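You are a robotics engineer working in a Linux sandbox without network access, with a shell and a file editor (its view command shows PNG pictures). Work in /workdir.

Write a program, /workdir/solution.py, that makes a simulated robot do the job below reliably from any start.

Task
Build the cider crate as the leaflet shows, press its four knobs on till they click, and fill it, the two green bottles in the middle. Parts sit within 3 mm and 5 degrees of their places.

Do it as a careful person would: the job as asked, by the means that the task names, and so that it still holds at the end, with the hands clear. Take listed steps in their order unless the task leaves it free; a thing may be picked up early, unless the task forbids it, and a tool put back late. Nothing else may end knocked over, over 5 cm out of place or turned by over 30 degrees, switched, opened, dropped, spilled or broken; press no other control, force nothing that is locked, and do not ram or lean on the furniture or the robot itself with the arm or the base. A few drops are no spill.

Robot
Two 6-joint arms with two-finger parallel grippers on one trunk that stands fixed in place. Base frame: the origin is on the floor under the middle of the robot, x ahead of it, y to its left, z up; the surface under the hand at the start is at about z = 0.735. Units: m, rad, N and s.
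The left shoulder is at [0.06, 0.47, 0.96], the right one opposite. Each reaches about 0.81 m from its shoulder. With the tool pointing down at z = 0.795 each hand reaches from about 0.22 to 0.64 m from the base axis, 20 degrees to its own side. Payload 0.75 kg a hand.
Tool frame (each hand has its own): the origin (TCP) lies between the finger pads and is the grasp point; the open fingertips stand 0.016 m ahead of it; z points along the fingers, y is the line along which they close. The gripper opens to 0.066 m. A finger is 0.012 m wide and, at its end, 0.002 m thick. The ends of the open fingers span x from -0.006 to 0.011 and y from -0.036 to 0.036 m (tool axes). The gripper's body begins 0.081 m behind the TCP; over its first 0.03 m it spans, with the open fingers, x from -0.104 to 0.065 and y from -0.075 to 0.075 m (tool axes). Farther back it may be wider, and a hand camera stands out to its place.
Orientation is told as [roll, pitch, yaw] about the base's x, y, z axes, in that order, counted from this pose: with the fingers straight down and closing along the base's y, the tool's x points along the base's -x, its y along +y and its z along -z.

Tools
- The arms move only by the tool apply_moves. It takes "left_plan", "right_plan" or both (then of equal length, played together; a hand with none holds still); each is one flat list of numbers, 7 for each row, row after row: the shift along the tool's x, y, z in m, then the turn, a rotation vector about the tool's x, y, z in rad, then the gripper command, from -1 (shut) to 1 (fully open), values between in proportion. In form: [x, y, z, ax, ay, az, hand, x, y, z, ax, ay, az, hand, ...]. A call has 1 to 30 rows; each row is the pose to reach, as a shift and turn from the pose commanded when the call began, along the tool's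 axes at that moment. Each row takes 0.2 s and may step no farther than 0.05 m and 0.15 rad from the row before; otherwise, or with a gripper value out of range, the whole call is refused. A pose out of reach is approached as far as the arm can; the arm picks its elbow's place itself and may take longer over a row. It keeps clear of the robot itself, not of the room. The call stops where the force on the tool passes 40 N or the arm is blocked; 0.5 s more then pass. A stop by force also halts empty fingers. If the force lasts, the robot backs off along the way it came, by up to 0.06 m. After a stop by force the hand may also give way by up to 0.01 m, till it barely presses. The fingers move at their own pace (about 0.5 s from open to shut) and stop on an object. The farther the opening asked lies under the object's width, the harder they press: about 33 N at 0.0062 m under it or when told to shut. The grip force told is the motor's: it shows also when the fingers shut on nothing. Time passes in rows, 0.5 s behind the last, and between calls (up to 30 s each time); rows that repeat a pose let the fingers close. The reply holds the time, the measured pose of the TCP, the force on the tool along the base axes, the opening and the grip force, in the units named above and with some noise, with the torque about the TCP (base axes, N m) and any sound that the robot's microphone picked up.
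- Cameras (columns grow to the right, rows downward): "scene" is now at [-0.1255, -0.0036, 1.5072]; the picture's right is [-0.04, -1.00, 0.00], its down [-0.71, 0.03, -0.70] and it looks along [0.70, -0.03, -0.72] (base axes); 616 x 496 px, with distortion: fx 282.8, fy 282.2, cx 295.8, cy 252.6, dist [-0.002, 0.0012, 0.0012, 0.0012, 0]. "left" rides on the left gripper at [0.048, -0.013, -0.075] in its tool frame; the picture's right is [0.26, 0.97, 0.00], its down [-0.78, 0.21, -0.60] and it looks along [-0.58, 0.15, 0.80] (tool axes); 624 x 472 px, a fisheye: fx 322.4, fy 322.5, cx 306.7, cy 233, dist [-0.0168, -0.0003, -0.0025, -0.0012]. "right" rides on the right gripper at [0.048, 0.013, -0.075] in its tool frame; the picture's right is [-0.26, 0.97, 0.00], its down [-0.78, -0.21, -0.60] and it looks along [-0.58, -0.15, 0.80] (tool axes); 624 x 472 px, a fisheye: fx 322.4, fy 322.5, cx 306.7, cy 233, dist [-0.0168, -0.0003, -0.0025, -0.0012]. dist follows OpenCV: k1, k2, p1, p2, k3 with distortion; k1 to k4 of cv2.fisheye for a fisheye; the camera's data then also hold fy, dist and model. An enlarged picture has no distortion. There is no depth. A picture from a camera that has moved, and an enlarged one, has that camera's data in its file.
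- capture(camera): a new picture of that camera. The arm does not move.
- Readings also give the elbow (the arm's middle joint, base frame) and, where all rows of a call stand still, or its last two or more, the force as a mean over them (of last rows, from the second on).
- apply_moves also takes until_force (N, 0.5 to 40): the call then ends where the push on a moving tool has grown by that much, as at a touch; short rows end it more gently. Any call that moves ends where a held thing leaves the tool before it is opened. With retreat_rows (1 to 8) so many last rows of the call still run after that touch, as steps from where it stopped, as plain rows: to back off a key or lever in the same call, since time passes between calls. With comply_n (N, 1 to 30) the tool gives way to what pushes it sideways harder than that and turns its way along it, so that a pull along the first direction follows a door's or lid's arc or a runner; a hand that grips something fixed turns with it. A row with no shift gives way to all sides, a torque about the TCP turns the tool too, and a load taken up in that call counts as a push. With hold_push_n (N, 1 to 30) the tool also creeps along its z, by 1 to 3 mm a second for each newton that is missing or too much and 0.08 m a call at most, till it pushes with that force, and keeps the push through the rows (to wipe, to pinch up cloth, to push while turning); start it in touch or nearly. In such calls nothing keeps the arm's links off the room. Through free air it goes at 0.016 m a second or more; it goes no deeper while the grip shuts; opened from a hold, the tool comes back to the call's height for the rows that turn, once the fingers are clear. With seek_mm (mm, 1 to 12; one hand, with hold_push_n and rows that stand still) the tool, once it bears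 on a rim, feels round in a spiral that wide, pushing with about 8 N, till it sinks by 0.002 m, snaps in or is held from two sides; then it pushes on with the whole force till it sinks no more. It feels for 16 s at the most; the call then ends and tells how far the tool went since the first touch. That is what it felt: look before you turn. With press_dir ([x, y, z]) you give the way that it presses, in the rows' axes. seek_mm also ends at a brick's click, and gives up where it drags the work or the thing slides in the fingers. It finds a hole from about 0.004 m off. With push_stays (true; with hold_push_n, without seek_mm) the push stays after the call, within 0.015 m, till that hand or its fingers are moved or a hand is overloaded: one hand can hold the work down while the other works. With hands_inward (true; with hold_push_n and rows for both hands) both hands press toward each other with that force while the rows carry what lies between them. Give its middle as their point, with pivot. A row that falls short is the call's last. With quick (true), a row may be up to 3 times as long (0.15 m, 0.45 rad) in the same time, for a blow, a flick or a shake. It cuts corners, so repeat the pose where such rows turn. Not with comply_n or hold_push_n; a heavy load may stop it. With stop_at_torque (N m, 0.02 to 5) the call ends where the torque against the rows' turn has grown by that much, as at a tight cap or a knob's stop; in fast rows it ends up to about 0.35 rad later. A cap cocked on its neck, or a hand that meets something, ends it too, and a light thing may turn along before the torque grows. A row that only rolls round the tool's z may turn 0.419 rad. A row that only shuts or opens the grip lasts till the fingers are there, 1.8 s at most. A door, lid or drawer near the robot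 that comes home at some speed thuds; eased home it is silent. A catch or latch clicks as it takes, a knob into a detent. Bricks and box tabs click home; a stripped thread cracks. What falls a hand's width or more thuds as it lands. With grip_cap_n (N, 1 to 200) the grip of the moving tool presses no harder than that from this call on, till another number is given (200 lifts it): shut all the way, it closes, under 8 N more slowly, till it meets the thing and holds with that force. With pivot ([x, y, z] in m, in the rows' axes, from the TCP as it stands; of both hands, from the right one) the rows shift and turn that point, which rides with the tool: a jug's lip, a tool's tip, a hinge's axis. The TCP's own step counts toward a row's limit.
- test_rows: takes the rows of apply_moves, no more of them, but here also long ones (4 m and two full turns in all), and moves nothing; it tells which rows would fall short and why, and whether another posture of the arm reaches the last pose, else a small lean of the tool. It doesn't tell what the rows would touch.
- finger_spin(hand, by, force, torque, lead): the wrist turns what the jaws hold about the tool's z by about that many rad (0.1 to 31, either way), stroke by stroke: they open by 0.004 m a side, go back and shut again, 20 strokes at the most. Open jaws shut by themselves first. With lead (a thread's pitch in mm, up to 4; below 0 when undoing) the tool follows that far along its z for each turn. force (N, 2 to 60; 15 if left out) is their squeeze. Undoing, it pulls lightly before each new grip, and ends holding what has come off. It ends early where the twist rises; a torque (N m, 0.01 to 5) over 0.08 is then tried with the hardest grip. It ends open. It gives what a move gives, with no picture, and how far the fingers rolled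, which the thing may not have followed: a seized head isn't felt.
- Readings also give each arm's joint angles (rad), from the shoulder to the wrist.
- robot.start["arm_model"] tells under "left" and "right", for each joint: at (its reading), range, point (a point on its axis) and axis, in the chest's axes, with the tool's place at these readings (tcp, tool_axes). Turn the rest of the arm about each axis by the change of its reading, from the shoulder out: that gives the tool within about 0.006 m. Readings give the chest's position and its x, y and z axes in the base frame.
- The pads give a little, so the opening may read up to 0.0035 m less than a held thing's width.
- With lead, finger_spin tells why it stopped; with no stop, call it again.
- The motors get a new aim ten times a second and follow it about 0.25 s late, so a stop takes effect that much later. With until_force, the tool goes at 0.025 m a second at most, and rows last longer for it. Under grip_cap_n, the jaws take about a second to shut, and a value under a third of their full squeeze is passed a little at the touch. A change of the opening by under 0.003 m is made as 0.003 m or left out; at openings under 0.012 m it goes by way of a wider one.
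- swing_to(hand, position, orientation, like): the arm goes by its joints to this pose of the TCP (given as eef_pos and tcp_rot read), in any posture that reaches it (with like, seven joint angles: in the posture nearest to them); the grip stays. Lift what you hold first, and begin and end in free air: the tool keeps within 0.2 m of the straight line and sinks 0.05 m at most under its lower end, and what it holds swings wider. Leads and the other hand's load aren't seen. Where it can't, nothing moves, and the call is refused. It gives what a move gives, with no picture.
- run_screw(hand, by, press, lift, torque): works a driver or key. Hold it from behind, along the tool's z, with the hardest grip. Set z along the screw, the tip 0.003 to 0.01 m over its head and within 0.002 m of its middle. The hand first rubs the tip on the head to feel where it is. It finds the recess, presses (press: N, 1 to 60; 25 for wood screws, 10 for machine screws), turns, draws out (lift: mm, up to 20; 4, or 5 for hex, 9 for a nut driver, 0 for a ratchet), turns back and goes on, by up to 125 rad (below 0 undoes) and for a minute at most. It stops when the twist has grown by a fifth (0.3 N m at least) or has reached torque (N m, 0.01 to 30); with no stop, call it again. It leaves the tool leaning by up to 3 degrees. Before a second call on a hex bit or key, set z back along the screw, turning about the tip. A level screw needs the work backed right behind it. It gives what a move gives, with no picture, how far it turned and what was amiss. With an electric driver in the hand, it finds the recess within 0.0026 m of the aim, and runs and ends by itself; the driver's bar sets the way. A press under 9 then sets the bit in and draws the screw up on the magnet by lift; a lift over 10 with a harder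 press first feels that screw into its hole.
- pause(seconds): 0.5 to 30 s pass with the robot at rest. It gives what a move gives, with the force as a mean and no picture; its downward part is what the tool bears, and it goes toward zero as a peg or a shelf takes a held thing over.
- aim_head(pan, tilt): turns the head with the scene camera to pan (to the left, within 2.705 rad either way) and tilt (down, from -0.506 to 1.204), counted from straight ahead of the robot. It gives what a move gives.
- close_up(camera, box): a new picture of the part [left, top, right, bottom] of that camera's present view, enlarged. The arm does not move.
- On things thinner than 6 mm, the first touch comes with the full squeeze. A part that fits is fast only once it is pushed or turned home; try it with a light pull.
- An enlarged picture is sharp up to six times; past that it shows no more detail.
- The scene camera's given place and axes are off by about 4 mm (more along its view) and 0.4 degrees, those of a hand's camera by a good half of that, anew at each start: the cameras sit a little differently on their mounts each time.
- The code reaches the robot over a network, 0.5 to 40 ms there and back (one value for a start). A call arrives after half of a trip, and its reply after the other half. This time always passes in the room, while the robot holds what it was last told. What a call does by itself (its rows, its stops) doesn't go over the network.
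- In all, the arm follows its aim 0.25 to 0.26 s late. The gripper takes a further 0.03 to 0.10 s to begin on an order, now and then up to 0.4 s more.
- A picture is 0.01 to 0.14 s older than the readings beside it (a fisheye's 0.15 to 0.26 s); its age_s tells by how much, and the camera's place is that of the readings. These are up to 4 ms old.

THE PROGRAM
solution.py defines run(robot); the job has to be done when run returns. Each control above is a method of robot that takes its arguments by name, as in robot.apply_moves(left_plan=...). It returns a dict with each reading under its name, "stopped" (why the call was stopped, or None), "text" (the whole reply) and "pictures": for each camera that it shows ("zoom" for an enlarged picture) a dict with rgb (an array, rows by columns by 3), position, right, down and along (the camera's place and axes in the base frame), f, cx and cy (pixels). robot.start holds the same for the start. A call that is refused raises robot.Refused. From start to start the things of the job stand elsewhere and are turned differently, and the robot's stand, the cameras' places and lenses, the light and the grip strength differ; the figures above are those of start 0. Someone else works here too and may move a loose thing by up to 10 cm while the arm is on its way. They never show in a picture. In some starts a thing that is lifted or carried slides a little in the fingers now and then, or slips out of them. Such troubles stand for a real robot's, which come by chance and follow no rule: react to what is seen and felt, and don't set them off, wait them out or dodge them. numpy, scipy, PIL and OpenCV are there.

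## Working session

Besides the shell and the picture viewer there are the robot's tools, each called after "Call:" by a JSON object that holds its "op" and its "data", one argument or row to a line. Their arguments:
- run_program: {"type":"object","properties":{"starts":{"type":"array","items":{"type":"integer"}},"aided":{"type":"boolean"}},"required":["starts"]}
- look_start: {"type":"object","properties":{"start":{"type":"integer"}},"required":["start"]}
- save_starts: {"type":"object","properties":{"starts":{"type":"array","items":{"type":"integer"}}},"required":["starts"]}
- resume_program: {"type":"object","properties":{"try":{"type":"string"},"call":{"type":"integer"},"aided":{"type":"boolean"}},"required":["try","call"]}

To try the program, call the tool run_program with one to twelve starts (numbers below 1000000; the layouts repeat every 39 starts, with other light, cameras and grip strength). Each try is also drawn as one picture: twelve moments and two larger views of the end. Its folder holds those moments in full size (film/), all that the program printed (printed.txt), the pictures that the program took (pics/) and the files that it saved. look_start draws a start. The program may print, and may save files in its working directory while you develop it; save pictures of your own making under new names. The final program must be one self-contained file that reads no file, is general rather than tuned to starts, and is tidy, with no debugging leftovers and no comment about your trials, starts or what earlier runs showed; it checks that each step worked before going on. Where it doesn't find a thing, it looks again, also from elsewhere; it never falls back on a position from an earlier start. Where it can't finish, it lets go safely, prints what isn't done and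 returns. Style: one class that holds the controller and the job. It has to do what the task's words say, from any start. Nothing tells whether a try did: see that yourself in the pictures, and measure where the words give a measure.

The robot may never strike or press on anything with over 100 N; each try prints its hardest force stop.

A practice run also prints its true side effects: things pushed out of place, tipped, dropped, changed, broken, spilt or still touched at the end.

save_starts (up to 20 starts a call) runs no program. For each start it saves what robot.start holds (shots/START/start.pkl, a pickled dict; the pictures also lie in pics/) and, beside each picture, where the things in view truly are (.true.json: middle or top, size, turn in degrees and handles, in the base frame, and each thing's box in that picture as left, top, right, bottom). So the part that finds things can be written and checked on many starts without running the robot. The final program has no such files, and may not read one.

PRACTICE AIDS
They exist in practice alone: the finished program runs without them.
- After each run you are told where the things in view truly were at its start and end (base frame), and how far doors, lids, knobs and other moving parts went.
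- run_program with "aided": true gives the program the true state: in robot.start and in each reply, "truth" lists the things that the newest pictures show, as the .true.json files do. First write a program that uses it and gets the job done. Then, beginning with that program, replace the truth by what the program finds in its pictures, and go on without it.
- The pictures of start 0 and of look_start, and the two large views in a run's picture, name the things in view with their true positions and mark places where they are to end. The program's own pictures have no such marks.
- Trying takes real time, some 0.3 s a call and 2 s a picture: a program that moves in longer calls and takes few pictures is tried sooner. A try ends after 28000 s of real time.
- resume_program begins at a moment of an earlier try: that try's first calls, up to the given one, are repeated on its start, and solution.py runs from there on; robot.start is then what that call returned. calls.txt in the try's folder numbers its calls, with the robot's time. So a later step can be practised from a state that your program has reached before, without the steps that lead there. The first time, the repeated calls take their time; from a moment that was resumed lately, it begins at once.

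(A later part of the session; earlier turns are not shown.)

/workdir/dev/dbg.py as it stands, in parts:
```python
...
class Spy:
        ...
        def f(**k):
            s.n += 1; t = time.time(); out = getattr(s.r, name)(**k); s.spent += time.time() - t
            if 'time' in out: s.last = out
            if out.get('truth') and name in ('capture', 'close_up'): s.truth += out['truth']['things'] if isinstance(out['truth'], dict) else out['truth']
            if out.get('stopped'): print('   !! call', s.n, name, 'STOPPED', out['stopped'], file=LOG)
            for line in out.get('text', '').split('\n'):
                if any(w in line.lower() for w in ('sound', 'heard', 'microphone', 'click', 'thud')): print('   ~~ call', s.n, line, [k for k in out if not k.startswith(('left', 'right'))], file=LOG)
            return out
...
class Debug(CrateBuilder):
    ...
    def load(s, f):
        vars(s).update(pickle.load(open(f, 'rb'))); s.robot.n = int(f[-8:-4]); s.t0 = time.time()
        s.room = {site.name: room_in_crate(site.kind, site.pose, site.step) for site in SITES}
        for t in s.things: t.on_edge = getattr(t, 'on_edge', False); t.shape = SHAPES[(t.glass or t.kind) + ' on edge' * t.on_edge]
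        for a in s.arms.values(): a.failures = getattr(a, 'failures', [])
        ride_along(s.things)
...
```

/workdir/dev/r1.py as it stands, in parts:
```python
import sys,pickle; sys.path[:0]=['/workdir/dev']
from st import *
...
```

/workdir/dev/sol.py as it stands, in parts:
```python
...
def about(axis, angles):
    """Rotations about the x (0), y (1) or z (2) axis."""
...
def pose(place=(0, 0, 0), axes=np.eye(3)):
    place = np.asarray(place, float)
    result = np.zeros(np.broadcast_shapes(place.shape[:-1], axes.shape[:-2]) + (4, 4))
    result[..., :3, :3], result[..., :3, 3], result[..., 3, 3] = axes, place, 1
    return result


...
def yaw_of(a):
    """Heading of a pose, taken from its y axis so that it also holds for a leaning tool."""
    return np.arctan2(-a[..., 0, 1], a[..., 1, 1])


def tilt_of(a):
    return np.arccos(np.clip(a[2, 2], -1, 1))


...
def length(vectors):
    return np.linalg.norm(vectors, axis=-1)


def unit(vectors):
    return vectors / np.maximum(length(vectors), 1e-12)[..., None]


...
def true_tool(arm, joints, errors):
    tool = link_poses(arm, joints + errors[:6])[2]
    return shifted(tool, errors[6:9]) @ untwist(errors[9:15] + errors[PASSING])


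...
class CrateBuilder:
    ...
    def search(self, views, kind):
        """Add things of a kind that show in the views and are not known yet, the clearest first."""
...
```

```bash
cd /workdir; cat dev/t8.py; python dev/t8.py 'runs/036_*' | cut -c1-220
```

```text
import re,sys,glob
for d in sorted(glob.glob(sys.argv[1])):
    L=open(d+'/log.txt').read().split('\n'); i=0; out=[]
    while i<len(L):
        if ' PRESS ' in L[i]:
            j=i
            while j<len(L) and 'PRESSED' not in L[j]: j+=1
            seg=L[i:j+1]; P=[l for l in seg if ' push ' in l]
            low=[l for l in seg if 'lower' in l]
            def f(l):
                m=re.search(r'z ([\d.]+) miss \[([^\]]*)\] \[([^\]]*)\] F \[([^\]]*)\].*push (\d+)',l); return '%s:%s'%(m[5],'%.0f'%float(m[4].split()[2]))
            last=re.search(r'miss \[([^\]]*)\] \[([^\]]*)\] F \[([^\]]*)\]',P[-1]) if P else None
            print(d[-7:],re.search(r'\[(\d+)',L[i])[1],P[0].split()[2] if P else '', 'ends',re.sub(' +',' ',re.search(r'ends \[([^\]]*)',low[0])[1]) if low else '', '|',' '.join(f(l) for l in P),'| miss',re.sub(' +',' ',last[1]) if last else '','F',re.sub(' +',' ',last[3]) if last else '','STOP'*any('STOPPED' in l for l in seg),'snap'*any('snap' in l for l in seg))
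            i=j
        i+=1
tart100 351 l ends 0. 0.3 1.2 | 8:14 13:15 | miss -1.1 0.3 -1.2 F  0.4 -0.8 15.   snap
tart100 405 l ends 1. 0.6 0.5 | 8:13 13:18 | miss -0.1 0. -1.5 F  2.4 3. 17.8  snap
tart100 458 l ends -0.2 0.1 -0.5 | 8:11 | miss -0.3 0.3 -1.  F -0.8 0.3 10.9  snap
tart101 454 l ends  1.7 -1.6 3.7 | 8:4 13:14 18:14 | miss -1.5 1.1 -3.8 F -3.1 2.5 14.3  snap
tart101 495 l ends -0.6 -0.6 1.1 | 8:14 | miss -0.1 0.4 -1.  F  2.4 -3.4 14.3  snap
tart101 531 r ends -0.1 1.3 2.5 | 8:11 | miss -0.5 -0.9 -1.5 F  4.6 4.3 10.7  snap
tart101 562 r ends 0. 1.6 1.6 | 8:12 | miss -0.7 -0.5 -1.6 F  0.7 2.6 12.4  snap
tart105 503 r ends  1. -0.5 1.4 | 8:16 13:19 | miss -0. 0.1 -0.9 F  1.6 -1.5 19.4  snap
tart105 533 r ends -0.1 -0.5 0.9 | 8:13 | miss  0.3 0.1 -1.3 F  1.4 0.3 13.3  snap
tart105 562 r ends  1.3 -0.7 0.7 | 8:12 13:18 | miss -0. 0.1 -1.  F -0.5 1.2 17.5  snap
tart109 475  ends -0.5 0.3 0.3 |  | miss  F   snap
tart109 521 l ends  0. -0.3 0.3 | 8:12 13:19 | miss  0. 0.4 -0.9 F  0.1 2.8 19.   snap
tart109 559 r ends -0.5 0.9 -0.1 | 8:16 | miss -0.3 -0.4 -1.  F  4.9 4.8 15.8  snap
tart109 588 r ends  0.8 -0.8 0.9 | 8:12 13:14 | miss -0.4 -0.6 -2.  F  2.1 5.2 14.2  snap
tart111 443 l ends -0.2 -0.2 0.6 | 8:10 13:15 | miss -0.3 0.6 -1.4 F -1.1 2.4 15.   snap
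tart111 483 l ends 0.4 0.3 1.3 | 8:15 | miss  0. 0.3 -1.  F  0.9 -2.5 15.1  snap
tart111 517 r ends 0.2 0.1 2.4 | 8:9 | miss -1. -0.6 -1.7 F -4.6 -6.7 9.   snap
tart111 547 r ends  0.1 -0.3 0.9 | 8:12 13:19 | miss -0.5 -0.9 -1.2 F -0.4 0.6 19.3  snap
tart112 478 l ends -0.4 0.8 0.8 | 8:12 | miss -0.6 0.5 -1.3 F  3.3 1.1 12.2  snap
tart112 543 l ends -0.1 -0.9 1.5 | 8:8 | miss -2. 0.7 -1.4 F  4.1 -1.6 8.4  snap
tart112 581 r ends  1.5 -0.6 2.8 | 8:10 | miss -1. -1.5 -1.6 F -3.1 -5.7 9.6  snap
tart115 521 l ends -0.4 1. 1.3 | 8:13 | miss -1.1 0.7 -1.9 F  12.5 -10.2 13.3  snap
tart115 560 l ends -0.3 0.8 0.9 | 8:14 13:19 | miss -0.3 0.5 -1.3 F -0.6 -1. 18.7  snap
tart115 596 r ends 1.2 0.1 1.  | 8:12 | miss -0.6 -0.8 -1.6 F  9.1 8. 12.2  snap
tart115 624 r ends  0.7 -0.6 1.1 | 8:13 13:15 18:21 | miss -0.9 -1.2 -2.5 F -2. 1.3 21.3  snap
start80 513 r ends 0.5 0.4 3.  | 8:12 13:16 18:23 22:27 26:30 | miss -0.9 -2.8 -0.7 F  8.7 9.4 29.9  
start80 535 l ends 1. 0.1 3.1 | 8:13 13:19 18:24 | miss -2.5 2.4 -2.1 F  4.5 -1.6 23.9  snap
start80 571 r ends  0.7 -0.7 1.2 | 8:14 | miss  0.1 -0.2 -0.6 F  0.7 0.7 14.5  snap
start80 601 r ends  0.7 -0.2 1.2 | 8:17 13:20 | miss -0.4 0.1 -1.  F  2.6 6.5 19.8  snap
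start80 632 r ends -0.2 0.9 1.3 | 8:14 | miss -0.6 -0.4 -1.1 F  1.4 -0.9 13.9  snap
start82 466 l ends 0.1 0.5 1.6 | 8:12 | miss  0. 0.3 -1.  F  2.5 -1. 12.5  snap
start82 501 l ends  0.3 -0.3 0.8 | 8:15 13:21 | miss  0. 0.8 -1.1 F  3.3 -3.1 20.9  snap
start82 545 r ends 0.3 2.5 3.8 | 8:8 13:14 18:19 22:22 26:29 | miss -2.1 -2.4 -2.9 F 12.1 11.7 28.6  
start82 570 l ends  0.6 -2.6 4.8 | 8:11 13:17 18:20 22:26 26:30 | miss -6.2 4.5 -5.7 F  2.5 -0.3 30.1  
start82 594 l ends -0.5 0.3 2.1 | 8:12 13:16 | miss -2. 2.6 -2.3 F  4.1 -5.7 16.1  snap
start82 632 r ends -0.8 0.7 1.3 | 8:10 13:16 | miss -0.6 -0.4 -1.3 F  4.6 11.5 16.1  snap
start86 419 l ends  1.3 -0.1 1.8 | 8:9 13:14 18:22 22:23 26:29 | miss -2.1 0.4 -1.3 F  8.4 -2.4 28.6  
start86 442 l ends 0.5 0.8 0.8 | 8:15 | miss  0.9 -0.1 -1.1 F  3.6 -2.8 15.3  snap
start86 480 l ends  0.3 -1.2 1.3 | 8:11 | miss -0.1 0.7 -1.2 F  1.3 -1. 11.4  snap
start86 518 r ends 0.7 0.1 2.7 | 8:9 | miss -0.1 -0.7 -1.9 F -0.4 -2.1 9.2  snap
start86 550 r ends -0.3 0.6 0.7 | 8:14 | miss  0.1 -0.6 -1.9 F  3.7 7.1 13.5  snap
start88 531 l ends -0.1 -0.8 1.5 | 8:10 13:17 18:21 | miss  0.1 0.3 -2.1 F  7.9 -6.4 20.9  snap
start88 568 l ends  1. -1.4 1.5 | 8:10 13:19 | miss -0.1 0.4 -1.8 F  3.3 -3.6 18.6  snap
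start88 608 r ends 1.9 0.7 2.1 | 8:9 | miss -0.3 -1. -2.4 F -1.1 -0.4 8.7  snap
start88 641 r ends -0.5 -0.2 1.3 | 8:10 | miss -0.2 -2. -1.7 F -2.1 -0.8 10.5  snap
start96 528 r ends  0.5 -0.2 3.3 | 8:10 | miss -0.5 0.6 -1.2 F -1.1 -0.9 10.5  snap
start96 563 r ends  0.8 -0.2 1.6 | 8:10 | miss -0.3 0.7 -1.6 F -5.1 0.6 10.4  snap
start96 592 r ends  0.7 -0.2 0.1 | 8:12 13:18 18:17 | miss -1. 0.9 -1.8 F  0.7 0.6 17.   snap
start96 624 r ends 0.4 0.4 1.5 | 8:14 13:17 18:23 22:27 26:30 | miss -0.9 1.7 -1.7 F -0.1 -5. 30.4  
start96 646 r ends  0.1 -0.1 0.6 | 8:11 13:16 18:19 22:22 26:23 | miss -0.9 0.4 -2.1 F  3.8 -1.1 22.8  snap
```

```bash
cd /workdir; cat dev/tr.py; python dev/tr.py 'runs/036_*' | cut -c1-200 | head -90
```

```text
"truth of dividers and bottles in the crate's frame over an aided run"
import sys,pickle,glob,os,numpy as np
for d in sorted(glob.glob(sys.argv[1])):
    last={}; out=[]; B={}
    for f in sorted(glob.glob(d+'/truth_*.pkl')):
        T=pickle.load(open(f,'rb')); n=int(f[-8:-4]); c=[t for t in T if t['name']=='crate floor']
        if not c: continue
        c=c[0]; a=np.radians(c['yaw']); R=np.array([[np.cos(a),-np.sin(a)],[np.sin(a),np.cos(a)]])
        for t in T:
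            p=1e3*np.subtract(t['centre'],c['centre']); x,y=p[:2]@R
            if 'divider' in t['name'] and abs(abs(x)-34)<12 and abs(y)<12 and p[2]<10:
                v=(round((t['yaw']-c['yaw'])%180-90),round(p[2]+6)); k=x>0
                if k not in last or abs(v[0]-last[k][0])>1 or abs(v[1]-last[k][1])>1: out.append('%d:%s%d°%s'%(n,'AB'[int(k)],v[0],'' if abs(v[1])<2 else ' z%d'%v[1])); last[k]=v
            if 'bottle' in t['name'] and abs(x)<90 and abs(y)<50 and p[2]<55:
                k=(round(x/68),int(np.sign(y))); B[k]='(%.1f %.1f%s)'%(x-68*k[0],y-34*k[1],' t%d'%t['tilt'] if t['tilt'] else '')
    print(d[-8:],' '.join(out),'|',' '.join(B.values()))
start100 68:B1° 100:A1° 570:B-1° | (-0.7 -0.8) (2.0 -0.7) (-0.8 -0.1) (-2.0 1.8) (-2.4 1.0)
start101 127:A0° 160:B0° | (-2.0 1.0) (-1.0 0.0) (-2.0 0.0) (0.0 -2.0) (0.0 -1.0)
start105 70:A0° 102:B0° | (0.7 1.4) (0.3 0.5) (-1.0 0.1) (-1.0 2.3) (0.7 -1.0)
start109 130:B0° 162:A0° 667:A3° | (1.7 1.7) (0.8 1.0) (0.1 2.0) (-0.2 1.4) (-0.8 0.3)
start111 115:A0° 147:B0° | (-0.9 2.6)
start112 124:A0° 155:B0° | (-1.0 0.0) (0.0 0.0) (1.0 0.0) (0.0 0.0) (1.0 -1.0)
start115 115:A-1° 143:B-1° 689:A10° 770:A2° | (-1.5 -1.3) (0.5 -1.5) (0.1 -1.2) (-0.6 0.1) (-0.7 -1.7)
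_start80 110:B0° 142:A0° | (-1.6 0.2) (-0.6 1.0) (-1.4 -0.8) (-1.6 -1.2) (-0.4 -1.0)
_start82 136:B0° 166:A0° 926:A2° | (-1.2 0.4) (-2.8 -0.1) (1.3 -1.6) (-1.2 -1.4) (-2.1 -2.1)
_start86 132:A0° 162:B0° | (-0.6 0.2) (-0.4 -0.2) (-1.4 0.0) (-0.4 0.2) (-0.6 0.0)
_start88 151:B0° 205:A0° 882:A-2° | (0.6 1.8) (0.4 0.0) (-0.4 2.0) (0.4 1.2) (1.6 0.2)
_start96 66:B0° 96:A0° | (-1.0 1.0) (0.0 1.0) (-1.0 2.0) (2.0 2.0) (0.0 -0.0)
```

```bash
cd /workdir; cat > dev/t10.py <<'E'
"bottles: measured error at each inspection against the truth"
import sys,pickle,glob,re,numpy as np
E=[]
for d in sorted(glob.glob(sys.argv[1])):
    L=open(d+'/log.txt').read().split('\n'); out=[]; way=None
    for l in L:
        if ' WAY ' in l: way=l
        m=re.search(r'\[(\d+).*INSPECT bottle ([\d.]+) \[([^\]]*)\]',l)
        if m and 'RELAY' not in way:
            n=int(m[1]); site=eval(re.search(r'\(6,[^)]*\)',way)[0])
            try: T=pickle.load(open(d+'/truth_%04d.pkl'%n,'rb'))
            except Exception: continue
            c=[t for t in T if t['name']=='crate floor']
            if not c: continue
            c=c[0]; goal=[float(x) for x in re.findall(r'\(([^)]*yaw[^)]*)\)',way)[1].replace('yaw','').replace('tilt','').split()]
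            a=np.radians(c['yaw']); R=np.array([[np.cos(a),-np.sin(a)],[np.sin(a),np.cos(a)]])
            B=[t for t in T if 'bottle' in t['name'] and np.hypot(t['centre'][0]-goal[0],t['centre'][1]-goal[1])<.025]
            if not B: continue
            x,y=1e3*np.subtract(B[0]['centre'],c['centre'])[:2]@R; e=np.array([x-68*round(x/68),y-34*np.sign(y)])@R.T
            g=np.radians(goal[3]); me=np.array([[np.cos(g),-np.sin(g)],[np.sin(g),np.cos(g)]])@np.array(m[3].split(),float)[:2]
            out.append('%d:%.1f/%.1f(%.1f)'%(n,np.hypot(*me),np.hypot(*e),np.hypot(*(me-e)))); E.append((np.hypot(*me),np.hypot(*e),np.hypot(*(me-e)),float(m[2])))
    print(d[-8:],' '.join(out))
E=np.array(E); print(len(E),np.sqrt((E**2).mean(0)),(E[:,3]==0).sum())
E
python dev/t10.py 'runs/036_*'; cat runs/036_start82/printed.txt | tail -5; ls runs/036_start82 | grep -v -E "look_|state_|truth_|table_"
```

```text
start100 570:0.8/1.0(1.6) 701:2.0/2.1(0.8) 766:0.8/0.8(0.3) 802:0.6/2.7(3.2) 859:1.9/2.6(0.8)
start101 629:1.2/1.0(0.9) 694:1.7/2.0(0.5) 726:1.0/2.0(1.6) 792:1.3/1.0(0.4) 828:2.2/2.2(0.1)
start105 621:1.3/1.6(1.7) 653:0.7/0.6(1.0) 717:0.9/1.0(0.9) 749:3.1/1.8(1.2) 763:0.9/2.5(1.6) 797:1.9/1.2(0.7)
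start109 631:0.4/2.4(2.1) 714:0.3/1.3(1.6) 746:2.4/2.9(1.2) 761:0.6/2.0(1.4) 790:0.8/1.4(0.7) 825:0.6/0.8(0.4)
start111 
start112 653:0.1/0.0(0.1) 720:0.5/0.0(0.5) 786:0.6/0.0(0.6) 891:1.5/1.4(0.0) 961:2.9/2.8(0.4) 976:1.6/1.0(0.9)
start115 708:1.3/1.6(1.8) 770:0.8/1.2(1.5) 804:1.0/2.0(1.6) 836:1.2/0.6(1.4) 870:0.8/1.8(1.5)
_start80 672:1.7/1.4(1.5) 701:1.8/1.2(0.8) 734:1.5/1.6(0.3) 763:1.0/2.0(1.0) 792:0.4/1.1(0.7)
_start82 786:2.4/2.7(0.4) 799:4.2/4.8(0.8) 814:2.3/2.8(0.8) 846:2.0/2.1(0.6) 877:2.0/1.8(0.6) 911:6.3/0.2(6.5) 926:3.7/5.3(1.6) 941:2.3/2.9(0.9) 976:1.3/1.2(0.7)
_start86 623:0.7/0.4(1.0) 694:1.3/1.4(0.6) 908:1.2/0.5(1.3) 941:0.3/0.6(0.6) 975:0.6/0.6(0.8)
_start88 715:0.6/1.9(1.3) 749:2.5/3.4(1.9) 764:1.3/0.4(1.4) 869:3.1/2.6(0.8) 882:0.9/2.0(1.4) 916:2.4/1.9(0.5) 930:0.1/1.3(1.2) 960:2.6/2.7(1.1) 975:1.5/1.6(1.1)
_start96 692:2.7/2.8(0.6) 703:1.0/1.4(1.0) 732:0.4/1.0(0.7) 761:0.9/2.2(1.3) 789:2.0/2.8(1.0) 858:0.6/0.0(0.6)
67 [1.82360149 1.96719503 1.38145724 0.62997868] 0
Looking anew: a long is not where it was
Looking anew: a knob does not click
Looking anew: a knob does not click
The crate is built, its knobs have clicked and it is filled.
real 2283 s, in calls 2004 s; open sites 0
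calls.txt
film
film.png
log.txt
moves.pkl
pics
printed.txt
solution.py
things.txt
```

```bash
cd /workdir; cat > dev/t11.py <<'E'
"bottles: measurement error by direction"
import sys,pickle,glob,re,numpy as np
sys.path[:0]=['/workdir/dev']; from sol import *
np.set_printoptions(precision=2,suppress=True,linewidth=200)
E=[]
for d in sorted(glob.glob(sys.argv[1])):
    L=open(d+'/log.txt').read().split('\n'); way=None
    for l in L:
        if ' WAY ' in l: way=l
        m=re.search(r'\[(\d+).*INSPECT bottle ([\d.]+) \[([^\]]*)\]',l)
        if m and '(6,' in way:
            n=int(m[1])
            try: T=pickle.load(open(d+'/truth_%04d.pkl'%n,'rb'))
            except Exception: continue
            c=[t for t in T if t['name']=='crate floor']
            if not c: continue
            c=c[0]; goal=[float(x) for x in re.findall(r'\(([^)]*yaw[^)]*)\)',way)[1].replace('yaw','').replace('tilt','').split()]
            before,pics=pickle.load(open(d+'/look_%04d.pkl'%n,'rb')); things,arms,head,crate,name,_=pickle.loads(before)
            a=np.radians(c['yaw']); a2=yaw_of(crate.pose); 
            B=[t for t in T if 'bottle' in t['name'] and np.hypot(t['centre'][0]-goal[0],t['centre'][1]-goal[1])<.025]
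            if not B: continue
            R=about(2,a)[:2,:2]
            x,y=1e3*np.subtract(B[0]['centre'],c['centre'])[:2]@R; e=np.array([x-68*round(x/68),y-34*np.sign(y)])@R.T
            g=np.radians(goal[3]); me=about(2,g)[:2,:2]@np.array(m[3].split(),float)[:2]
            cam=(arms[name].hand.pose@arms[name].mount)[:3,3]; v=np.array(goal[:2])-cam[:2]; u=unit(v); w=np.array([-u[1],u[0]])
            if length(me-e)<4: E.append((*(me-e),(me-e)@u,(me-e)@w,*e,e@u,e@w,1e3*length(v),1e3*(cam[2]-.918),int(d.split('start')[1]),name=='left'))
E=np.array(E); print(len(E)); print('mean',E.mean(0)[:8]); print('sd  ',E.std(0)[:8])
for s in np.unique(E[:,10]): k=E[:,10]==s; print(int(s),k.sum(),E[k].mean(0)[:10],E[k].std(0)[:4])
for lo,hi in((0,60),(60,80),(80,100),(100,200)): k=(E[:,8]>lo)&(E[:,8]<=hi); print(lo,k.sum(),E[k].mean(0)[:10] if k.any() else '')
E
python dev/t11.py 'runs/036_*'; python - <<'E'
import pickle
print(pickle.load(open('/workdir/runs/036_start96/truth_0858.pkl','rb'))[:3])
E
```

```text
77
mean [-0.54  0.29 -0.29  0.32  0.4   0.    0.42 -0.13]
sd   [0.72 0.65 0.7  0.8  1.44 1.22 1.24 1.41]
80 5 [ -0.16  -0.64  -0.37  -0.58   1.     0.6    0.85   0.39  62.51 107.59] [0.46 0.5  0.31 0.57]
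82 9 [-0.69 -0.08 -0.42 -0.05  2.01  0.14  1.16  1.01 77.25 84.14] [0.35 0.41 0.59 0.5 ]
86 7 [ 0.28  0.23  0.14  0.11 -0.75  0.25 -0.2   0.23 77.43 83.23] [0.65 0.49 0.68 0.54]
88 9 [-1.11  0.38 -0.04  1.14  0.73  0.49  0.8  -0.56 76.56 87.06] [0.35 0.21 0.34 0.35]
96 6 [ -0.04   0.65  -0.39   0.24  -0.33  -0.67   0.1   -1.08  55.25 109.9 ] [0.46 0.4  0.38 0.66]
100 5 [  0.04   0.78   0.52   0.34  -0.45  -0.7   -0.19  -0.27  53.37 108.32] [1.34 0.68 1.23 0.98]
101 7 [-0.29  0.23 -0.45  0.32 -0.57 -0.14 -0.2  -0.5  80.9  85.37] [0.47 0.65 0.43 0.54]
105 6 [-0.81  0.84 -0.66 -0.6   0.15 -0.17  0.11  0.67 75.01 90.84] [0.3  0.26 0.51 0.68]
109 6 [ -1.08   0.37  -0.12   1.16   1.4   -0.67  -0.06  -1.58  65.42 100.14] [0.45 0.58 0.38 0.58]
111 1 [-0.87  0.23 -0.59  0.67 -0.42  1.81  0.66  1.73 80.92 95.61] [0. 0. 0. 0.]
112 10 [-0.69 -0.2  -0.6   0.13 -0.1   0.5   0.84  0.26 82.09 87.61] [0.62 0.56 0.8  0.44]
115 6 [-0.94  1.03 -0.56  1.03  1.1  -0.55  0.74 -0.81 72.68 88.78] [0.38 0.25 0.72 0.51]
0 28 [ -0.38   0.35  -0.18   0.24   0.31  -0.57   0.17  -0.29  49.69 117.09]
60 12 [ -0.79   0.53  -0.38   0.54   0.93   0.01   0.55  -0.51  68.77 102.52]
80 36 [-0.59  0.17 -0.35  0.31  0.36  0.39  0.54  0.06 90.72 70.71]
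100 1 [ -0.33  -0.23  -0.28   0.3   -2.     2.     1.7    2.26 101.7   55.81]
[{'name': 'crate floor', 'centre': [0.425, -0.676, 0.785], 'size': [0.25, 0.18, 0.1], 'yaw': 180.0, 'tilt': 0, 'foot_top_z': [0.735, 0.835]}, {'name': 'short slat', 'centre': [0.535, -0.676, 0.758], 'size': [0.178, 0.022, 0.018], 'yaw': 90.0, 'tilt': 0, 'foot_top_z': [0.749, 0.767]}, {'name': 'long slat', 'centre': [0.425, -0.751, 0.812], 'size': [0.246, 0.022, 0.018], 'yaw': 0.0, 'tilt': 0, 'foot_top_z': [0.803, 0.821]}]
```

```bash
cd /workdir; dev/lg 036_start82 755 815 'crate|^$' 170;  dev/lg 036_start82 877 942 'crate|^$' 170
```

```text
[755 1166s] l 30 rows z 230.9 miss [2.4 2.5 1.4] [5.5 1.9 3.2] F [-6. 10.2 -0.4] open 55.6
[757 1166s] look l hand [-0.1 0.3 0.3] [-1.8 -1.2 -2.3] 28/51 0.50 all 2282/2589
[757 1166s] bottle [0.3 0.3 -0.2] [-0.8 0.7 -0.5] sd [0.5 0.4 0.3] 69/90 0.72
[758 1168s] l 1 rows z 209.2 miss [0.1 -1.6 2.] [-3.5 -6.3 0.7] F [1. -0.3 4.7] open 41.6
[759 1169s] l 1 rows z 182.0 miss [1.7 0.6 -0.2] [-2.6 -3.8 0.1] F [0.7 -1.1 4.9] open 41.6
[760 1170s] l 1 rows z 175.3 miss [-0.5 0.8 0.1] [-1.2 -2. -0.8] F [0.5 -1.3 4.4] open 41.6
[760 1170s] lower 3 calls, ends [-0.5 0.8 0.1] [-1.2 -2. -0.8]
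[762 1174s] l 8 rows z 243.6 miss [-1.5 -1.3 -4.5] [11.4 12.8 -1.1] F [2.7 -4.9 -9.1] open 26.2
[763 1178s] l 11 rows z 259.2 miss [-0.2 1.5 -3.8] [7.9 7.8 2.8] F [-5.1 5.8 -4.8] open 26.2
[765 1178s] look l hand [0.2 0.2 -0.2] [0.8 2.8 -0.5] 107/182 0.51 all 3045/3489
[765 1178s] bottle [0.7 0.5 -0.4] [0.7 0.7 -0.6] sd [0.4 0.4 0.3] 93/136 0.61
[766 1180s] l 1 rows z 255.5 miss [0.4 1.3 0.1] [3.5 3.8 2.6] F [-9.1 9.3 -6.5] open 26.2
[767 1181s] l 1 rows z 253.5 miss [-0.1 -0.7 1.9] [-4. -4.3 2.3] F [-3.6 5. -4.1] open 26.2
[768 1182s] l 1 rows z 252.5 miss [0.2 -0.8 0.9] [-4.4 -4.6 2.3] F [-3.9 4.6 -3.8] open 26.2
[769 1184s] l 1 rows z 251.6 miss [1.8 0.3 0.] [-4.8 -2.4 2.3] F [-4.3 3.8 -4.5] open 26.2
[770 1185s] l 1 rows z 251.1 miss [0.1 0.7 -0.5] [2.8 4.4 -0.7] F [-5.7 7.2 -4.8] open 26.2
[771 1186s] l 1 rows z 250.4 miss [-2.5 -0.5 -0.7] [5. 2.6 -7.7] F [-6.5 7.7 -6.] open 26.2
[772 1187s] l 1 rows z 250.1 miss [-1.1 -1.5 1.4] [-1.6 -6.2 -4.8] F [-3.2 3.7 -2.8] open 26.2
[773 1188s] l 1 rows z 246.4 miss [1.2 0.7 0.6] [0.1 -0.6 4.] F [-7.4 6.5 -5.8] open 26.2
[774 1189s] l 1 rows z 242.9 miss [0.5 0.7 -0.] [0.2 2.2 3.7] F [-5.4 6.3 -4.5] open 26.2
[775 1190s] l 1 rows z 233.5 miss [0.8 -1.1 1.6] [-5.1 -2.4 -2.9] F [0.8 -1.2 0.8] open 26.2
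[776 1191s] l 1 rows z 222.1 miss [-0.2 0. 0.2] [0.7 2.7 -2.5] F [0.6 -1.4 -0.1] open 26.2
[777 1192s] l 1 rows z 210.2 miss [0.2 0.2 -1.7] [1.6 -6. -2.] F [2.6 -2.9 -0.5] open 26.2
[778 1194s] l 1 rows z 201.3 miss [0.1 -0.3 -0.7] [1.1 -3.9 -0.4] F [2.9 -2.2 -0.5] open 26.2
[779 1195s] l 1 rows z 192.2 miss [0. -0.2 0.1] [-1.6 -1.1 0.2] F [2.6 -2.8 -0.1] open 26.2
[780 1196s] l 1 rows z 183.8 miss [-0.5 -0.4 1.7] [-3.7 -1.7 0.3] F [-0.3 0.8 -0.3] open 26.2
[781 1197s] l 1 rows z 175.4 miss [1.3 -0.5 2.3] [-5.1 -3.1 0.4] F [2. -2.6 5.] open 26.2
[781 1197s] lower 16 calls, ends [1.8 -1.3 0.3] [-5.1 -3.1 0.4]
[782 1198s] l 1 ROWS z 175.3 miss [-0. -0.1 -0.1] [-0. 0. 0.] F [1.3 -2.3 4.7] open 26.0
[784 1202s] l 5 rows z 232.6 miss [-1. -0.1 3.3] [-4. -6. -0.8] F [0.9 0.3 -6.3] open 42.0
[786 1202s] look l hand [0. -0.3 -0.] [-0.6 -0.7 1.5] 36/48 0.74 all 3294/3684
[786 1202s] bottle [1.3 -2. -0.2] [0.5 0.2 -0.3] sd [0.5 0.4 0.3] 96/127 0.68
[786 1202s] INSPECT bottle 0.79 [-0.9 -2.2 -0.2] [0. -0. -0.]
[786 1202s] STRAIGHTEN
[787 1204s] l 1 rows z 210.0 miss [1.1 -1.7 3.1] [-7.6 -3.3 2.8] F [0.8 -1.5 3.9] open 42.0
[788 1205s] l 1 rows z 183.7 miss [0.2 0.1 1.8] [-0.1 1.8 -5.9] F [0.9 -1.3 4.8] open 42.0
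[789 1206s] l 1 rows z 174.8 miss [-0.2 0.8 -0.1] [-1.6 0.5 1.3] F [0.4 -1.5 3.5] open 42.0
[789 1206s] lower 3 calls, ends [-0.2 0.8 -0.1] [-1.6 0.5 1.3]
[791 1209s] l 1 rows z 175.0 miss [-0.8 0.7 -2.6] [2.4 1.9 -1.8] F [-6.9 8.1 -5.6] open 26.0
[792 1210s] l 1 rows z 176.1 miss [-0.7 0.6 -1.5] [3.8 3.2 -0.9] F [-8.3 9.6 -5.5] open 26.0
[793 1211s] l 1 rows z 177.8 miss [-0.3 0.6 0.3] [1.1 0.9 0.] F [-9.5 10.2 -5.9] open 26.0
[794 1212s] l 1 rows z 174.6 miss [1.5 -1.6 1.6] [-3.5 -6.1 -1.1] F [-5.8 6.1 0.5] open 26.0
[794 1212s] lower 4 calls, ends [2.6 -2.2 -0.1] [5.7 2.2 -0.5]
[795 1213s] l 1 ROWS z 174.6 miss [0.3 -0.2 0.] [-1.5 -1.3 -0.] F [-6.4 7. 2.1] open 26.0
[797 1217s] l 5 rows z 228.9 miss [0.3 -0. 0.4] [-3.2 -3.9 0.2] F [1.5 -1.4 -5.2] open 42.0
[799 1217s] look l hand [-0.2 -0. 0.1] [0.2 -0.5 -1.2] 34/52 0.64 all 3326/3675
[799 1217s] bottle [3.1 -2.8 -0.2] [0.2 1.2 -0.5] sd [0.4 0.4 0.3] 91/128 0.61
[799 1217s] INSPECT bottle 1.37 [-0.7 -4.1 -0.2] [0.1 0. -0.]
[799 1217s] STRAIGHTEN
[800 1219s] l 1 rows z 207.3 miss [-0.3 0.3 0.4] [1.5 -2.5 -1.7] F [1.3 -0.7 3.2] open 42.0
[801 1220s] l 1 rows z 181.7 miss [0.8 -0.8 -0.2] [1.6 -2.5 -1.3] F [1.2 -1.4 4.2] open 42.0
[802 1221s] l 1 rows z 174.4 miss [0.1 -0.8 -0.5] [1. -0.3 4.8] F [-0.5 0.5 2.8] open 42.0
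[802 1221s] lower 3 calls, ends [0.1 -0.8 -0.5] [1. -0.3 4.8]
[804 1223s] l 1 rows z 174.3 miss [0.7 0.8 0.] [1.3 0.4 -0.1] F [-2.3 1.5 -1.1] open 26.0
[805 1224s] l 1 rows z 174.3 miss [0.5 1. 0.] [1.1 0.3 1.9] F [3.2 -3.6 3.5] open 26.0
[806 1225s] l 1 rows z 174.2 miss [1. 0.6 -0.1] [1.4 -2.1 4.9] F [2.9 -2.9 9.1] open 26.0
[807 1226s] l 1 rows z 174.2 miss [1. 0.7 -0.] [1. -2.4 3.9] F [0.6 0.1 4.6] open 26.0
[808 1228s] l 1 rows z 174.2 miss [1. 0.6 0.] [0.3 -3.1 3.9] F [3.4 -1.9 6.3] open 26.0
[809 1229s] l 1 rows z 174.2 miss [1.2 0.2 2.] [0.3 -1.3 -3.] F [-0.3 1.8 6.8] open 26.0
[809 1229s] lower 6 calls, ends [1.5 0.2 -0.2] [9.4 6.7 -2.3]
[810 1230s] l 1 ROWS z 174.2 miss [0.1 0.1 -0.] [0.8 0.6 -2.] F [5.4 -4.2 10.7] open 26.0
[812 1233s] l 5 rows z 228.2 miss [-2. -3.1 -0.] [-1. 8.6 -9.8] F [2.1 -1.4 -5.9] open 42.0
[814 1233s] look l hand [0.1 -0.3 0.3] [-0.7 1.1 0.5] 37/52 0.67 all 3254/3665
[814 1233s] bottle [2.2 0.4 -0.2] [0.4 0.9 -2.1] sd [0.5 0.5 0.3] 87/127 0.61
[814 1233s] INSPECT bottle 0.74 [1.6 -1.6 -0.2] [0.1 0. -0.1]
[814 1233s] PLACED bottle True
[814 1233s] WAY right bottle (6, -0.068, 0.034) cost 3.8 lean 52 (0.4755 -0.0962 -0.0) (0.2989 0.1339 0.7491 57.4)
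[877 1320s] look r hand [-0.3 -0.4 -0.1] [1.6 1.4 2.7] 28/38 0.65 all 2118/2488
[877 1320s] bottle [0.7 1.8 -0.] [-0.5 0.2 0.3] sd [0.5 0.6 0.3] 57/77 0.64
[877 1320s] INSPECT bottle 0.69 [2. -0.3 -0.] [0. 0. -0.]
[877 1320s] PLACED bottle True
[877 1320s] WAY right bottle (6, 0, -0.034) cost 5.3 lean 45 (0.6750 -0.1775 0.1) (0.3638 0.0630 0.7492 12.4)
[878 1326s] r 17 rows z 214.6 miss [-2.1 -3.5 -1.6] [-1. 9.4 -4.] F [-14.3 -7.9 -1.2] open 56.0
[879 1326s] look r hand [0.1 -0.1 -0.5] [1.2 -0.9 -0.] 32/40 0.74 all 94/110
[879 1326s] bottle [-0.9 -0.2 0.] [-0. -0. 0.1] sd [1.3 1.3 0.1] 62/70 0.87
[880 1327s] r 1 rows z 198.0 miss [-0.1 1.3 3.7] [1.4 -4.6 5.5] F [2.6 0.7 4.] open 42.0
[881 1328s] r 1 rows z 168.6 miss [0.6 -0.1 -0.7] [-2.9 0.7 -3.7] F [3.8 1.7 3.1] open 42.0
[882 1329s] r 1 rows z 164.2 miss [0.3 -0. 1.9] [-0.8 -2.7 -4.3] F [0.4 0.3 4.2] open 42.0
[882 1329s] lower 3 calls, ends [0.3 -0. 1.9] [-0.8 -2.7 -4.3]
[885 1340s] r 6 rows z 186.1 miss [0.6 -0.6 -2.5] [-0.1 -1.5 -7.7] F [3.4 1.7 -13.1] open 26.8
[887 1349s] r 25 rows z 263.4 miss [1.8 -0.2 -2.4] [-3.3 -9.4 6.4] F [-5.4 -13.2 -3.9] open 26.8
[889 1349s] look r hand [0. 0.6 0.8] [-1.7 -2.1 -2.9] 80/142 0.48 all 2062/2445
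[889 1349s] bottle [0.1 1.5 1.] [1.7 0.9 -2.9] sd [0.5 0.4 0.3] 64/112 0.51
[890 1351s] r 1 rows z 258.8 miss [0.8 1.1 1.] [1.1 -7.4 0.] F [-4.2 -11.2 -4.7] open 26.8
[891 1352s] r 1 rows z 258.1 miss [0.4 0.6 0.4] [-1.4 -6.6 5.9] F [-5. -9.7 -6.] open 26.8
[892 1354s] r 1 rows z 253.8 miss [-1.4 0.5 -0.1] [-0.2 9.6 -2.8] F [-6. -13.3 -7.1] open 26.8
[893 1355s] r 1 rows z 254.1 miss [-1.4 0.6 -0.3] [-5.5 -1.5 8.9] F [-4.9 -11.9 -4.8] open 26.8
[894 1356s] r 1 rows z 254.3 miss [-0.9 0.5 -0.1] [1.5 1.7 0.] F [-4. -9.7 -5.6] open 26.8
[895 1357s] r 1 rows z 254.3 miss [-0.2 0.4 -0.] [1.3 -1.1 -1.7] F [-5.2 -12. -6.1] open 26.8
[896 1358s] r 1 rows z 254.2 miss [-0. 0.1 0.1] [-6.6 -5.4 7.8] F [-5.8 -11.4 -6.5] open 26.8
[897 1359s] r 1 rows z 254.4 miss [0.4 0.3 3.4] [8.6 -2.7 1.3] F [-2.3 -5.4 -2.1] open 26.8
[898 1360s] r 1 rows z 246.5 miss [0.5 -0.2 -1.5] [-0.3 2. -1.1] F [-5.9 -11.6 -5.] open 26.8
[899 1361s] r 1 rows z 244.6 miss [0.8 -0.3 -0.4] [-2.7 2.4 -1.8] F [-4.9 -10.2 -4.6] open 26.8
[900 1362s] r 1 rows z 235.7 miss [1.1 0.2 1.6] [1.4 -3. -3.5] F [0.4 0.7 0.4] open 26.8
[901 1364s] r 1 rows z 223.4 miss [-1.6 0.9 -1.] [-1.4 2. 3.5] F [1.2 3.2 -1.7] open 26.8
[902 1365s] r 1 rows z 215.1 miss [0.4 0.4 0.5] [1.5 -1.3 -0.9] F [-0.4 1.4 -0.7] open 26.8
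[903 1366s] r 1 rows z 206.0 miss [0.1 -1.2 1.4] [3.1 0.3 -0.3] F [-0.1 1.1 1.2] open 26.8
[904 1367s] r 1 rows z 193.6 miss [1.4 -1. -1.] [-1. 1.9 -3.9] F [-0.5 -3.5 -0.2] open 26.8
[905 1368s] r 1 rows z 186.1 miss [0.3 -0.3 1.5] [-1.2 -0.9 -2.6] F [0.8 0.7 1.] open 26.8
[906 1369s] r 1 rows z 177.5 miss [-0.2 1. 1.9] [0.6 -4.6 0.4] F [-0.4 -0.6 2.9] open 26.8
[906 1369s] lower 17 calls, ends [0.6 1.1 -0.1] [0.6 -4.6 0.4]
[907 1370s] r 1 ROWS z 177.4 miss [-0. -0.3 -0.1] [-1.3 4.4 4.] F [0.7 1.5 2.9] open 26.8
[909 1374s] r 5 rows z 231.8 miss [-1.2 -0.4 0.4] [7.8 15.6 -14.] F [1.3 1.9 -5.8] open 41.6
[911 1374s] look r hand [0.3 -0.2 -0.1] [0.7 0.4 1.4] 32/39 0.76 all 2313/2753
[911 1374s] bottle [-0.7 -0. 0.6] [-0.4 -0.5 -0.1] sd [0.6 0.4 0.4] 49/80 0.45
[911 1374s] INSPECT bottle 2.26 [-5.8 2.5 2.3] [1. 1.1 1.2]
[911 1374s] STRAIGHTEN
[912 1376s] r 1 rows z 211.7 miss [-0.3 -0.2 1.] [0.6 1.4 -2.5] F [0.5 1.7 3.7] open 41.6
[913 1377s] r 1 rows z 186.0 miss [-1.4 -0.8 0.3] [-0.9 7. -3.2] F [0.2 1.1 4.2] open 41.6
[914 1378s] r 1 rows z 178.1 miss [0.4 -0.1 -0.6] [3.5 4.5 -2.3] F [-0.9 -1. 4.1] open 41.6
[914 1378s] lower 3 calls, ends [0.4 -0.1 -0.6] [3.5 4.5 -2.3]
[916 1380s] r 1 rows z 178.5 miss [1. 0.4 -0.3] [4.2 -3.5 1.] F [0.3 -2. -0.1] open 26.8
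[917 1382s] r 1 rows z 178.8 miss [0.5 1.2 0.9] [3.7 -8.9 9.9] F [-0.3 1.4 -1.] open 26.8
[918 1383s] r 1 rows z 178.2 miss [1.4 -0.1 0.6] [2. -6.7 -1.6] F [-0.3 -1.5 -0.7] open 26.8
[919 1384s] r 1 rows z 178.4 miss [2.3 -0.6 1.] [2.4 -1.5 -4.4] F [2.7 3.6 -0.1] open 26.8
[920 1385s] r 1 rows z 178.4 miss [1.4 -0.3 0.6] [-2.4 -2.2 4.] F [1.4 -0.8 -0.1] open 26.8
[921 1386s] r 1 rows z 178.4 miss [0.4 0.2 4.5] [-2.3 -10.4 13.7] F [0.4 1.4 2.6] open 26.8
[921 1386s] lower 6 calls, ends [2. -0.3 2.4] [3.5 -13.1 19.]
[922 1387s] r 1 ROWS z 178.3 miss [0.3 -0.3 -0.1] [0.2 2.9 -2.9] F [2.5 6.3 4.6] open 26.8
[924 1391s] r 5 rows z 229.3 miss [-2.5 -1.6 -2.9] [-12.2 13.8 -8.7] F [2.4 2.3 -6.7] open 41.8
[926 1391s] look r hand [-0.2 0.1 0.1] [-0.8 1.1 -0.] 29/39 0.66 all 2347/2808
[926 1391s] bottle [3.7 0.3 0.7] [-0.1 1. -0.1] sd [0.6 0.4 0.4] 59/84 0.60
[926 1391s] INSPECT bottle 1.27 [3.7 -0.5 0.7] [0. 0.1 -0.]
[926 1391s] STRAIGHTEN
[927 1393s] r 1 rows z 208.6 miss [-2.3 1. -0.8] [-3.1 6.8 5.8] F [-4.1 -7.6 0.9] open 41.8
[928 1394s] r 1 rows z 186.4 miss [1.2 0.7 2.2] [1.4 -1.4 -0.8] F [-0.7 1.7 4.2] open 41.8
[929 1395s] r 1 rows z 177.5 miss [0.6 -0.9 0.3] [3.6 -3.5 -2.2] F [1.1 1.7 4.2] open 41.8
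[929 1395s] lower 3 calls, ends [0.6 -0.9 0.3] [3.6 -3.5 -2.2]
[931 1398s] r 1 rows z 175.3 miss [1.3 0. 0.3] [0.9 -5.3 8.6] F [-2.7 -11.1 -0.4] open 26.8
[932 1399s] r 1 rows z 175.3 miss [1.1 -0.2 0.5] [-3. -3.2 -0.] F [-3.5 -10.6 -1.1] open 26.8
[933 1400s] r 1 rows z 175.3 miss [0.9 -0.3 0.3] [-1.1 -3.9 -0.9] F [-4. -11.2 -0.4] open 26.8
[934 1401s] r 1 rows z 175.4 miss [0.5 0.3 0.4] [-4.7 -7.2 10.7] F [-1.5 -2.7 2.5] open 26.8
[935 1402s] r 1 rows z 175.2 miss [0.1 0.4 0.2] [1.1 0.2 -0.4] F [0.4 -3.6 0.6] open 26.8
[936 1403s] r 1 rows z 174.8 miss [1.9 1.9 2.8] [8.8 -6.4 2.5] F [2.9 6.4 3.8] open 26.8
[936 1403s] lower 6 calls, ends [2.9 3.3 0.7] [6.3 -5.5 -0.3]
[937 1404s] r 1 ROWS z 174.8 miss [0.2 -0.1 -0.] [2.1 1.9 0.8] F [1.7 3.3 4.2] open 26.8
[939 1408s] r 5 rows z 225.3 miss [-2.4 -2.5 -3.5] [-0.3 23. -15.6] F [0.7 1.4 -7.] open 41.6
[941 1408s] look r hand [0. 0. -0.] [0.3 -0.3 0.6] 31/39 0.74 all 2339/2800
[941 1408s] bottle [1.3 1.9 0.5] [-0.6 0.2 -0.2] sd [0.6 0.4 0.4] 64/84 0.68
[941 1408s] INSPECT bottle 0.79 [1.7 1.6 0.5] [-0. 0. -0.]
[941 1408s] PLACED bottle True
[941 1408s] WAY right bottle (6, -0.068, -0.034) cost 5.5 lean 45 (0.6044 -0.0564 0.0) (0.2959 0.0661 0.7492 -2.5)
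[942 1412s] r 14 rows z 216.0 miss [0.8 0.3 -0.3] [3.4 1.2 1.2] F [-14. -11.1 -1.1] open 55.6
```

```bash
cd /workdir; cat > dev/t12.py <<'E'
"bottles: where the readings had the base at the last steps, against where it was found"
import sys,pickle,glob,re,numpy as np
sys.path[:0]=['/workdir/dev']; from sol import *
np.set_printoptions(precision=1,suppress=True,linewidth=200)
def moves(d):
    f=open(d+'/moves.pkl','rb'); out={}
    while True:
        try: m=pickle.load(f); out[m['n']]=m
        except EOFError: return out
E=[]
for d in sorted(glob.glob(sys.argv[1])):
    L=open(d+'/log.txt').read().split('\n'); way=None; M=moves(d); st=False
    for l in L:
        if ' WAY ' in l: way=l; st=False
        if 'STRAIGHTEN' in l: st=True
        if ' lower ' in l: low=int(re.search(r'\[(\d+)',l)[1])
        m=re.search(r'\[(\d+).*INSPECT bottle ([\d.]+) \[([^\]]*)\]',l)
        if m and '(6,' in way:
            n=int(m[1])
            before,pics=pickle.load(open(d+'/look_%04d.pkl'%n,'rb')); things,arms,head,crate,name,beliefs=pickle.loads(before)
            t=beliefs[0].body; arm=arms[name]; goal=t.pose
            me=goal[:2,:2]@np.array(m[3].split(),float)[:2]
            u=unit(goal[:2,3]-arm.shoulder[:2]); R=np.array([u,[-u[1],u[0]]])
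            P=[true_tool(arm,M[k]['q'],arm.errors)@t.seat for k in (low-2,low-1,low,low+1)]
            e=[1e3*np.append(R@(p-goal)[:2,3],(p-goal)[2,3]) for p in P]
            tilt=1e3*R@P[2][:2,2]
            if length(me)<5: E.append((st,*(R@me),*e[1],*e[2],*e[3],*tilt,M[low]['F'][2],180-np.degrees(tilt_of(t.seat))))
E=np.array(E)
for st in (0,1):
    k=E[:,0]==st; X=E[k]; print('straighten' if st else 'first',k.sum()); print(' measured,prev(3),last(3),relaxed(3),tilt(2),Fz,lean\n mean',X[:,1:].mean(0),'\n sd  ',X[:,1:].std(0))
    for name,c in (('prev',3),('last',6),('relaxed',9)): print('  ',name,'resid sd',(X[:,1:3]-X[:,c:c+2]).std(0),'mean',(X[:,1:3]-X[:,c:c+2]).mean(0))
    A=np.column_stack([X[:,3],X[:,6],X[:,12],X[:,15],np.ones(len(X))]); w=np.linalg.lstsq(A,X[:,1],rcond=None)[0]; print('   radial fit',np.round(w,2).tolist(),(A@w-X[:,1]).std())
    A=np.column_stack([X[:,4],X[:,7],X[:,13],np.ones(len(X))]); w=np.linalg.lstsq(A,X[:,2],rcond=None)[0]; print('   tang fit',np.round(w,2).tolist(),(A@w-X[:,2]).std())
E
python dev/t12.py 'runs/036_*'
```

```text
first 78
 measured,prev(3),last(3),relaxed(3),tilt(2),Fz,lean
 mean [-0.   0.2 -0.3 -0.1  7.2  1.1 -0.1  0.8  0.6  0.   0.7 -1.5  0.8  4.9 25.5] 
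 sd   [ 1.2  1.1  1.1  0.8  1.3  1.3  0.8  0.8  1.6  0.9  0.8 10.3  3.4  2.9 18.6]
   prev resid sd [1.2 1.1] mean [0.3 0.3]
   last resid sd [1.3 0.9] mean [-1.1  0.3]
   relaxed resid sd [1.5 0.9] mean [-0.6  0.2]
   radial fit [0.27, 0.3, -0.02, 0.01, -0.53] 0.9543684704592399
   tang fit [0.06, 1.15, 0.16, 0.21] 0.8395460030787892
straighten 15
 measured,prev(3),last(3),relaxed(3),tilt(2),Fz,lean
 mean [ 0.8  0.2  0.4  0.1  2.4  1.4 -0.1  0.8  1.1 -0.1  0.7  0.5  1.2 -0.5 24.3] 
 sd   [ 1.4  1.1  0.6  0.8  1.3  1.3  1.1  1.3  1.4  1.   1.4  8.   4.6  3.5 19.4]
   prev resid sd [1.7 0.7] mean [0.4 0.1]
   last resid sd [1.1 0.9] mean [-0.6  0.3]
   relaxed resid sd [0.9 0.7] mean [-0.3  0.3]
   radial fit [-1.21, 0.68, 0.06, 0.01, 0.04] 0.8994593038415303
   tang fit [0.87, 0.51, 0.05, 0.14] 0.5863636813290386
```

```bash
cd /workdir; cat > dev/t13.py <<'E'
import glob,re
for d in sorted(glob.glob('/workdir/runs/0*')):
    try: L=open(d+'/log.txt').read().split('\n')
    except Exception: continue
    way=''; k=0; out=[]; tot=0; since=0
    for l in L:
        if ' WAY ' in l: way=l.split('WAY')[1].split()[:2]; k+=1; since=0
        if 'rows z' in l: since+=1; z=re.search(r'z ([\d.]+)',l)[1]
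        if 'STOPPED' in l and 'left the tool' in l: out.append('%s#%d(row %s, move %d, z %s)'%(way[1] if way else '?',k,re.search(r'row (\d+)',l)[1],since,z))
    if k>8 or out: print(d[14:],k,*out)
E
python dev/t13.py
```

```text
017_start0 9 short#9(row 5, move 5, z 20.0)
018_start0 15
019_start1 21
019_start2 68
019_start5 23
027_start1 24
027_start16 16
027_start34 18
027_start5 30
028_start41 16
028_start43 24
028_start50 28
028_start55 27
028_start57 21
028_start61 20
028_start62 30
028_start66 16
028_start72 21
028_start76 25 long#17(row 4, move 7, z 45.4)
036_start100 30 bottle#22(row 6, move 5, z 157.5)
036_start101 27
036_start105 27
036_start109 25
036_start111 21 bottle#20(row 6, move 5, z 176.9)
036_start112 33
036_start115 29 long#15(row 7, move 5, z 46.2)
036_start80 28 short#12(row 4, move 5, z 44.3) short#15(row 5, move 6, z 49.0)
036_start82 28
036_start86 28
036_start88 29 divider#7(row 5, move 6, z 91.4) short#9(row 4, move 6, z 45.2)
036_start96 28
```

```bash
cd /workdir; cat > dev/t14.py <<'E'
import sys,glob,re,numpy as np,collections
D=collections.defaultdict(list)
for d in sorted(glob.glob(sys.argv[1])):
    for l in open(d+'/log.txt'):
        if ' WAY ' in l: way=l
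        m=re.search(r'INSPECT (\w+) ([\d.]+)',l)
        if m and 'RELAY' not in way:
            D[m[1]].append(float(m[2]))
            if m[1]!='bottle' and (float(m[2])>.6 or float(m[2])==0): print(d[-8:],re.sub(' +',' ',l.strip()))
for k,v in D.items(): print(k,len(v),np.histogram(v,[0,.001,.3,.45,.6,.75,1,9])[0])
E
python dev/t14.py 'runs/036_*'
```

```text
divider 24 [ 0 23  1  0  0  0  0]
short 48 [ 0 44  2  2  0  0  0]
long 48 [ 0 45  3  0  0  0  0]
bottle 81 [ 0 24 19 11 11 10  6]
```

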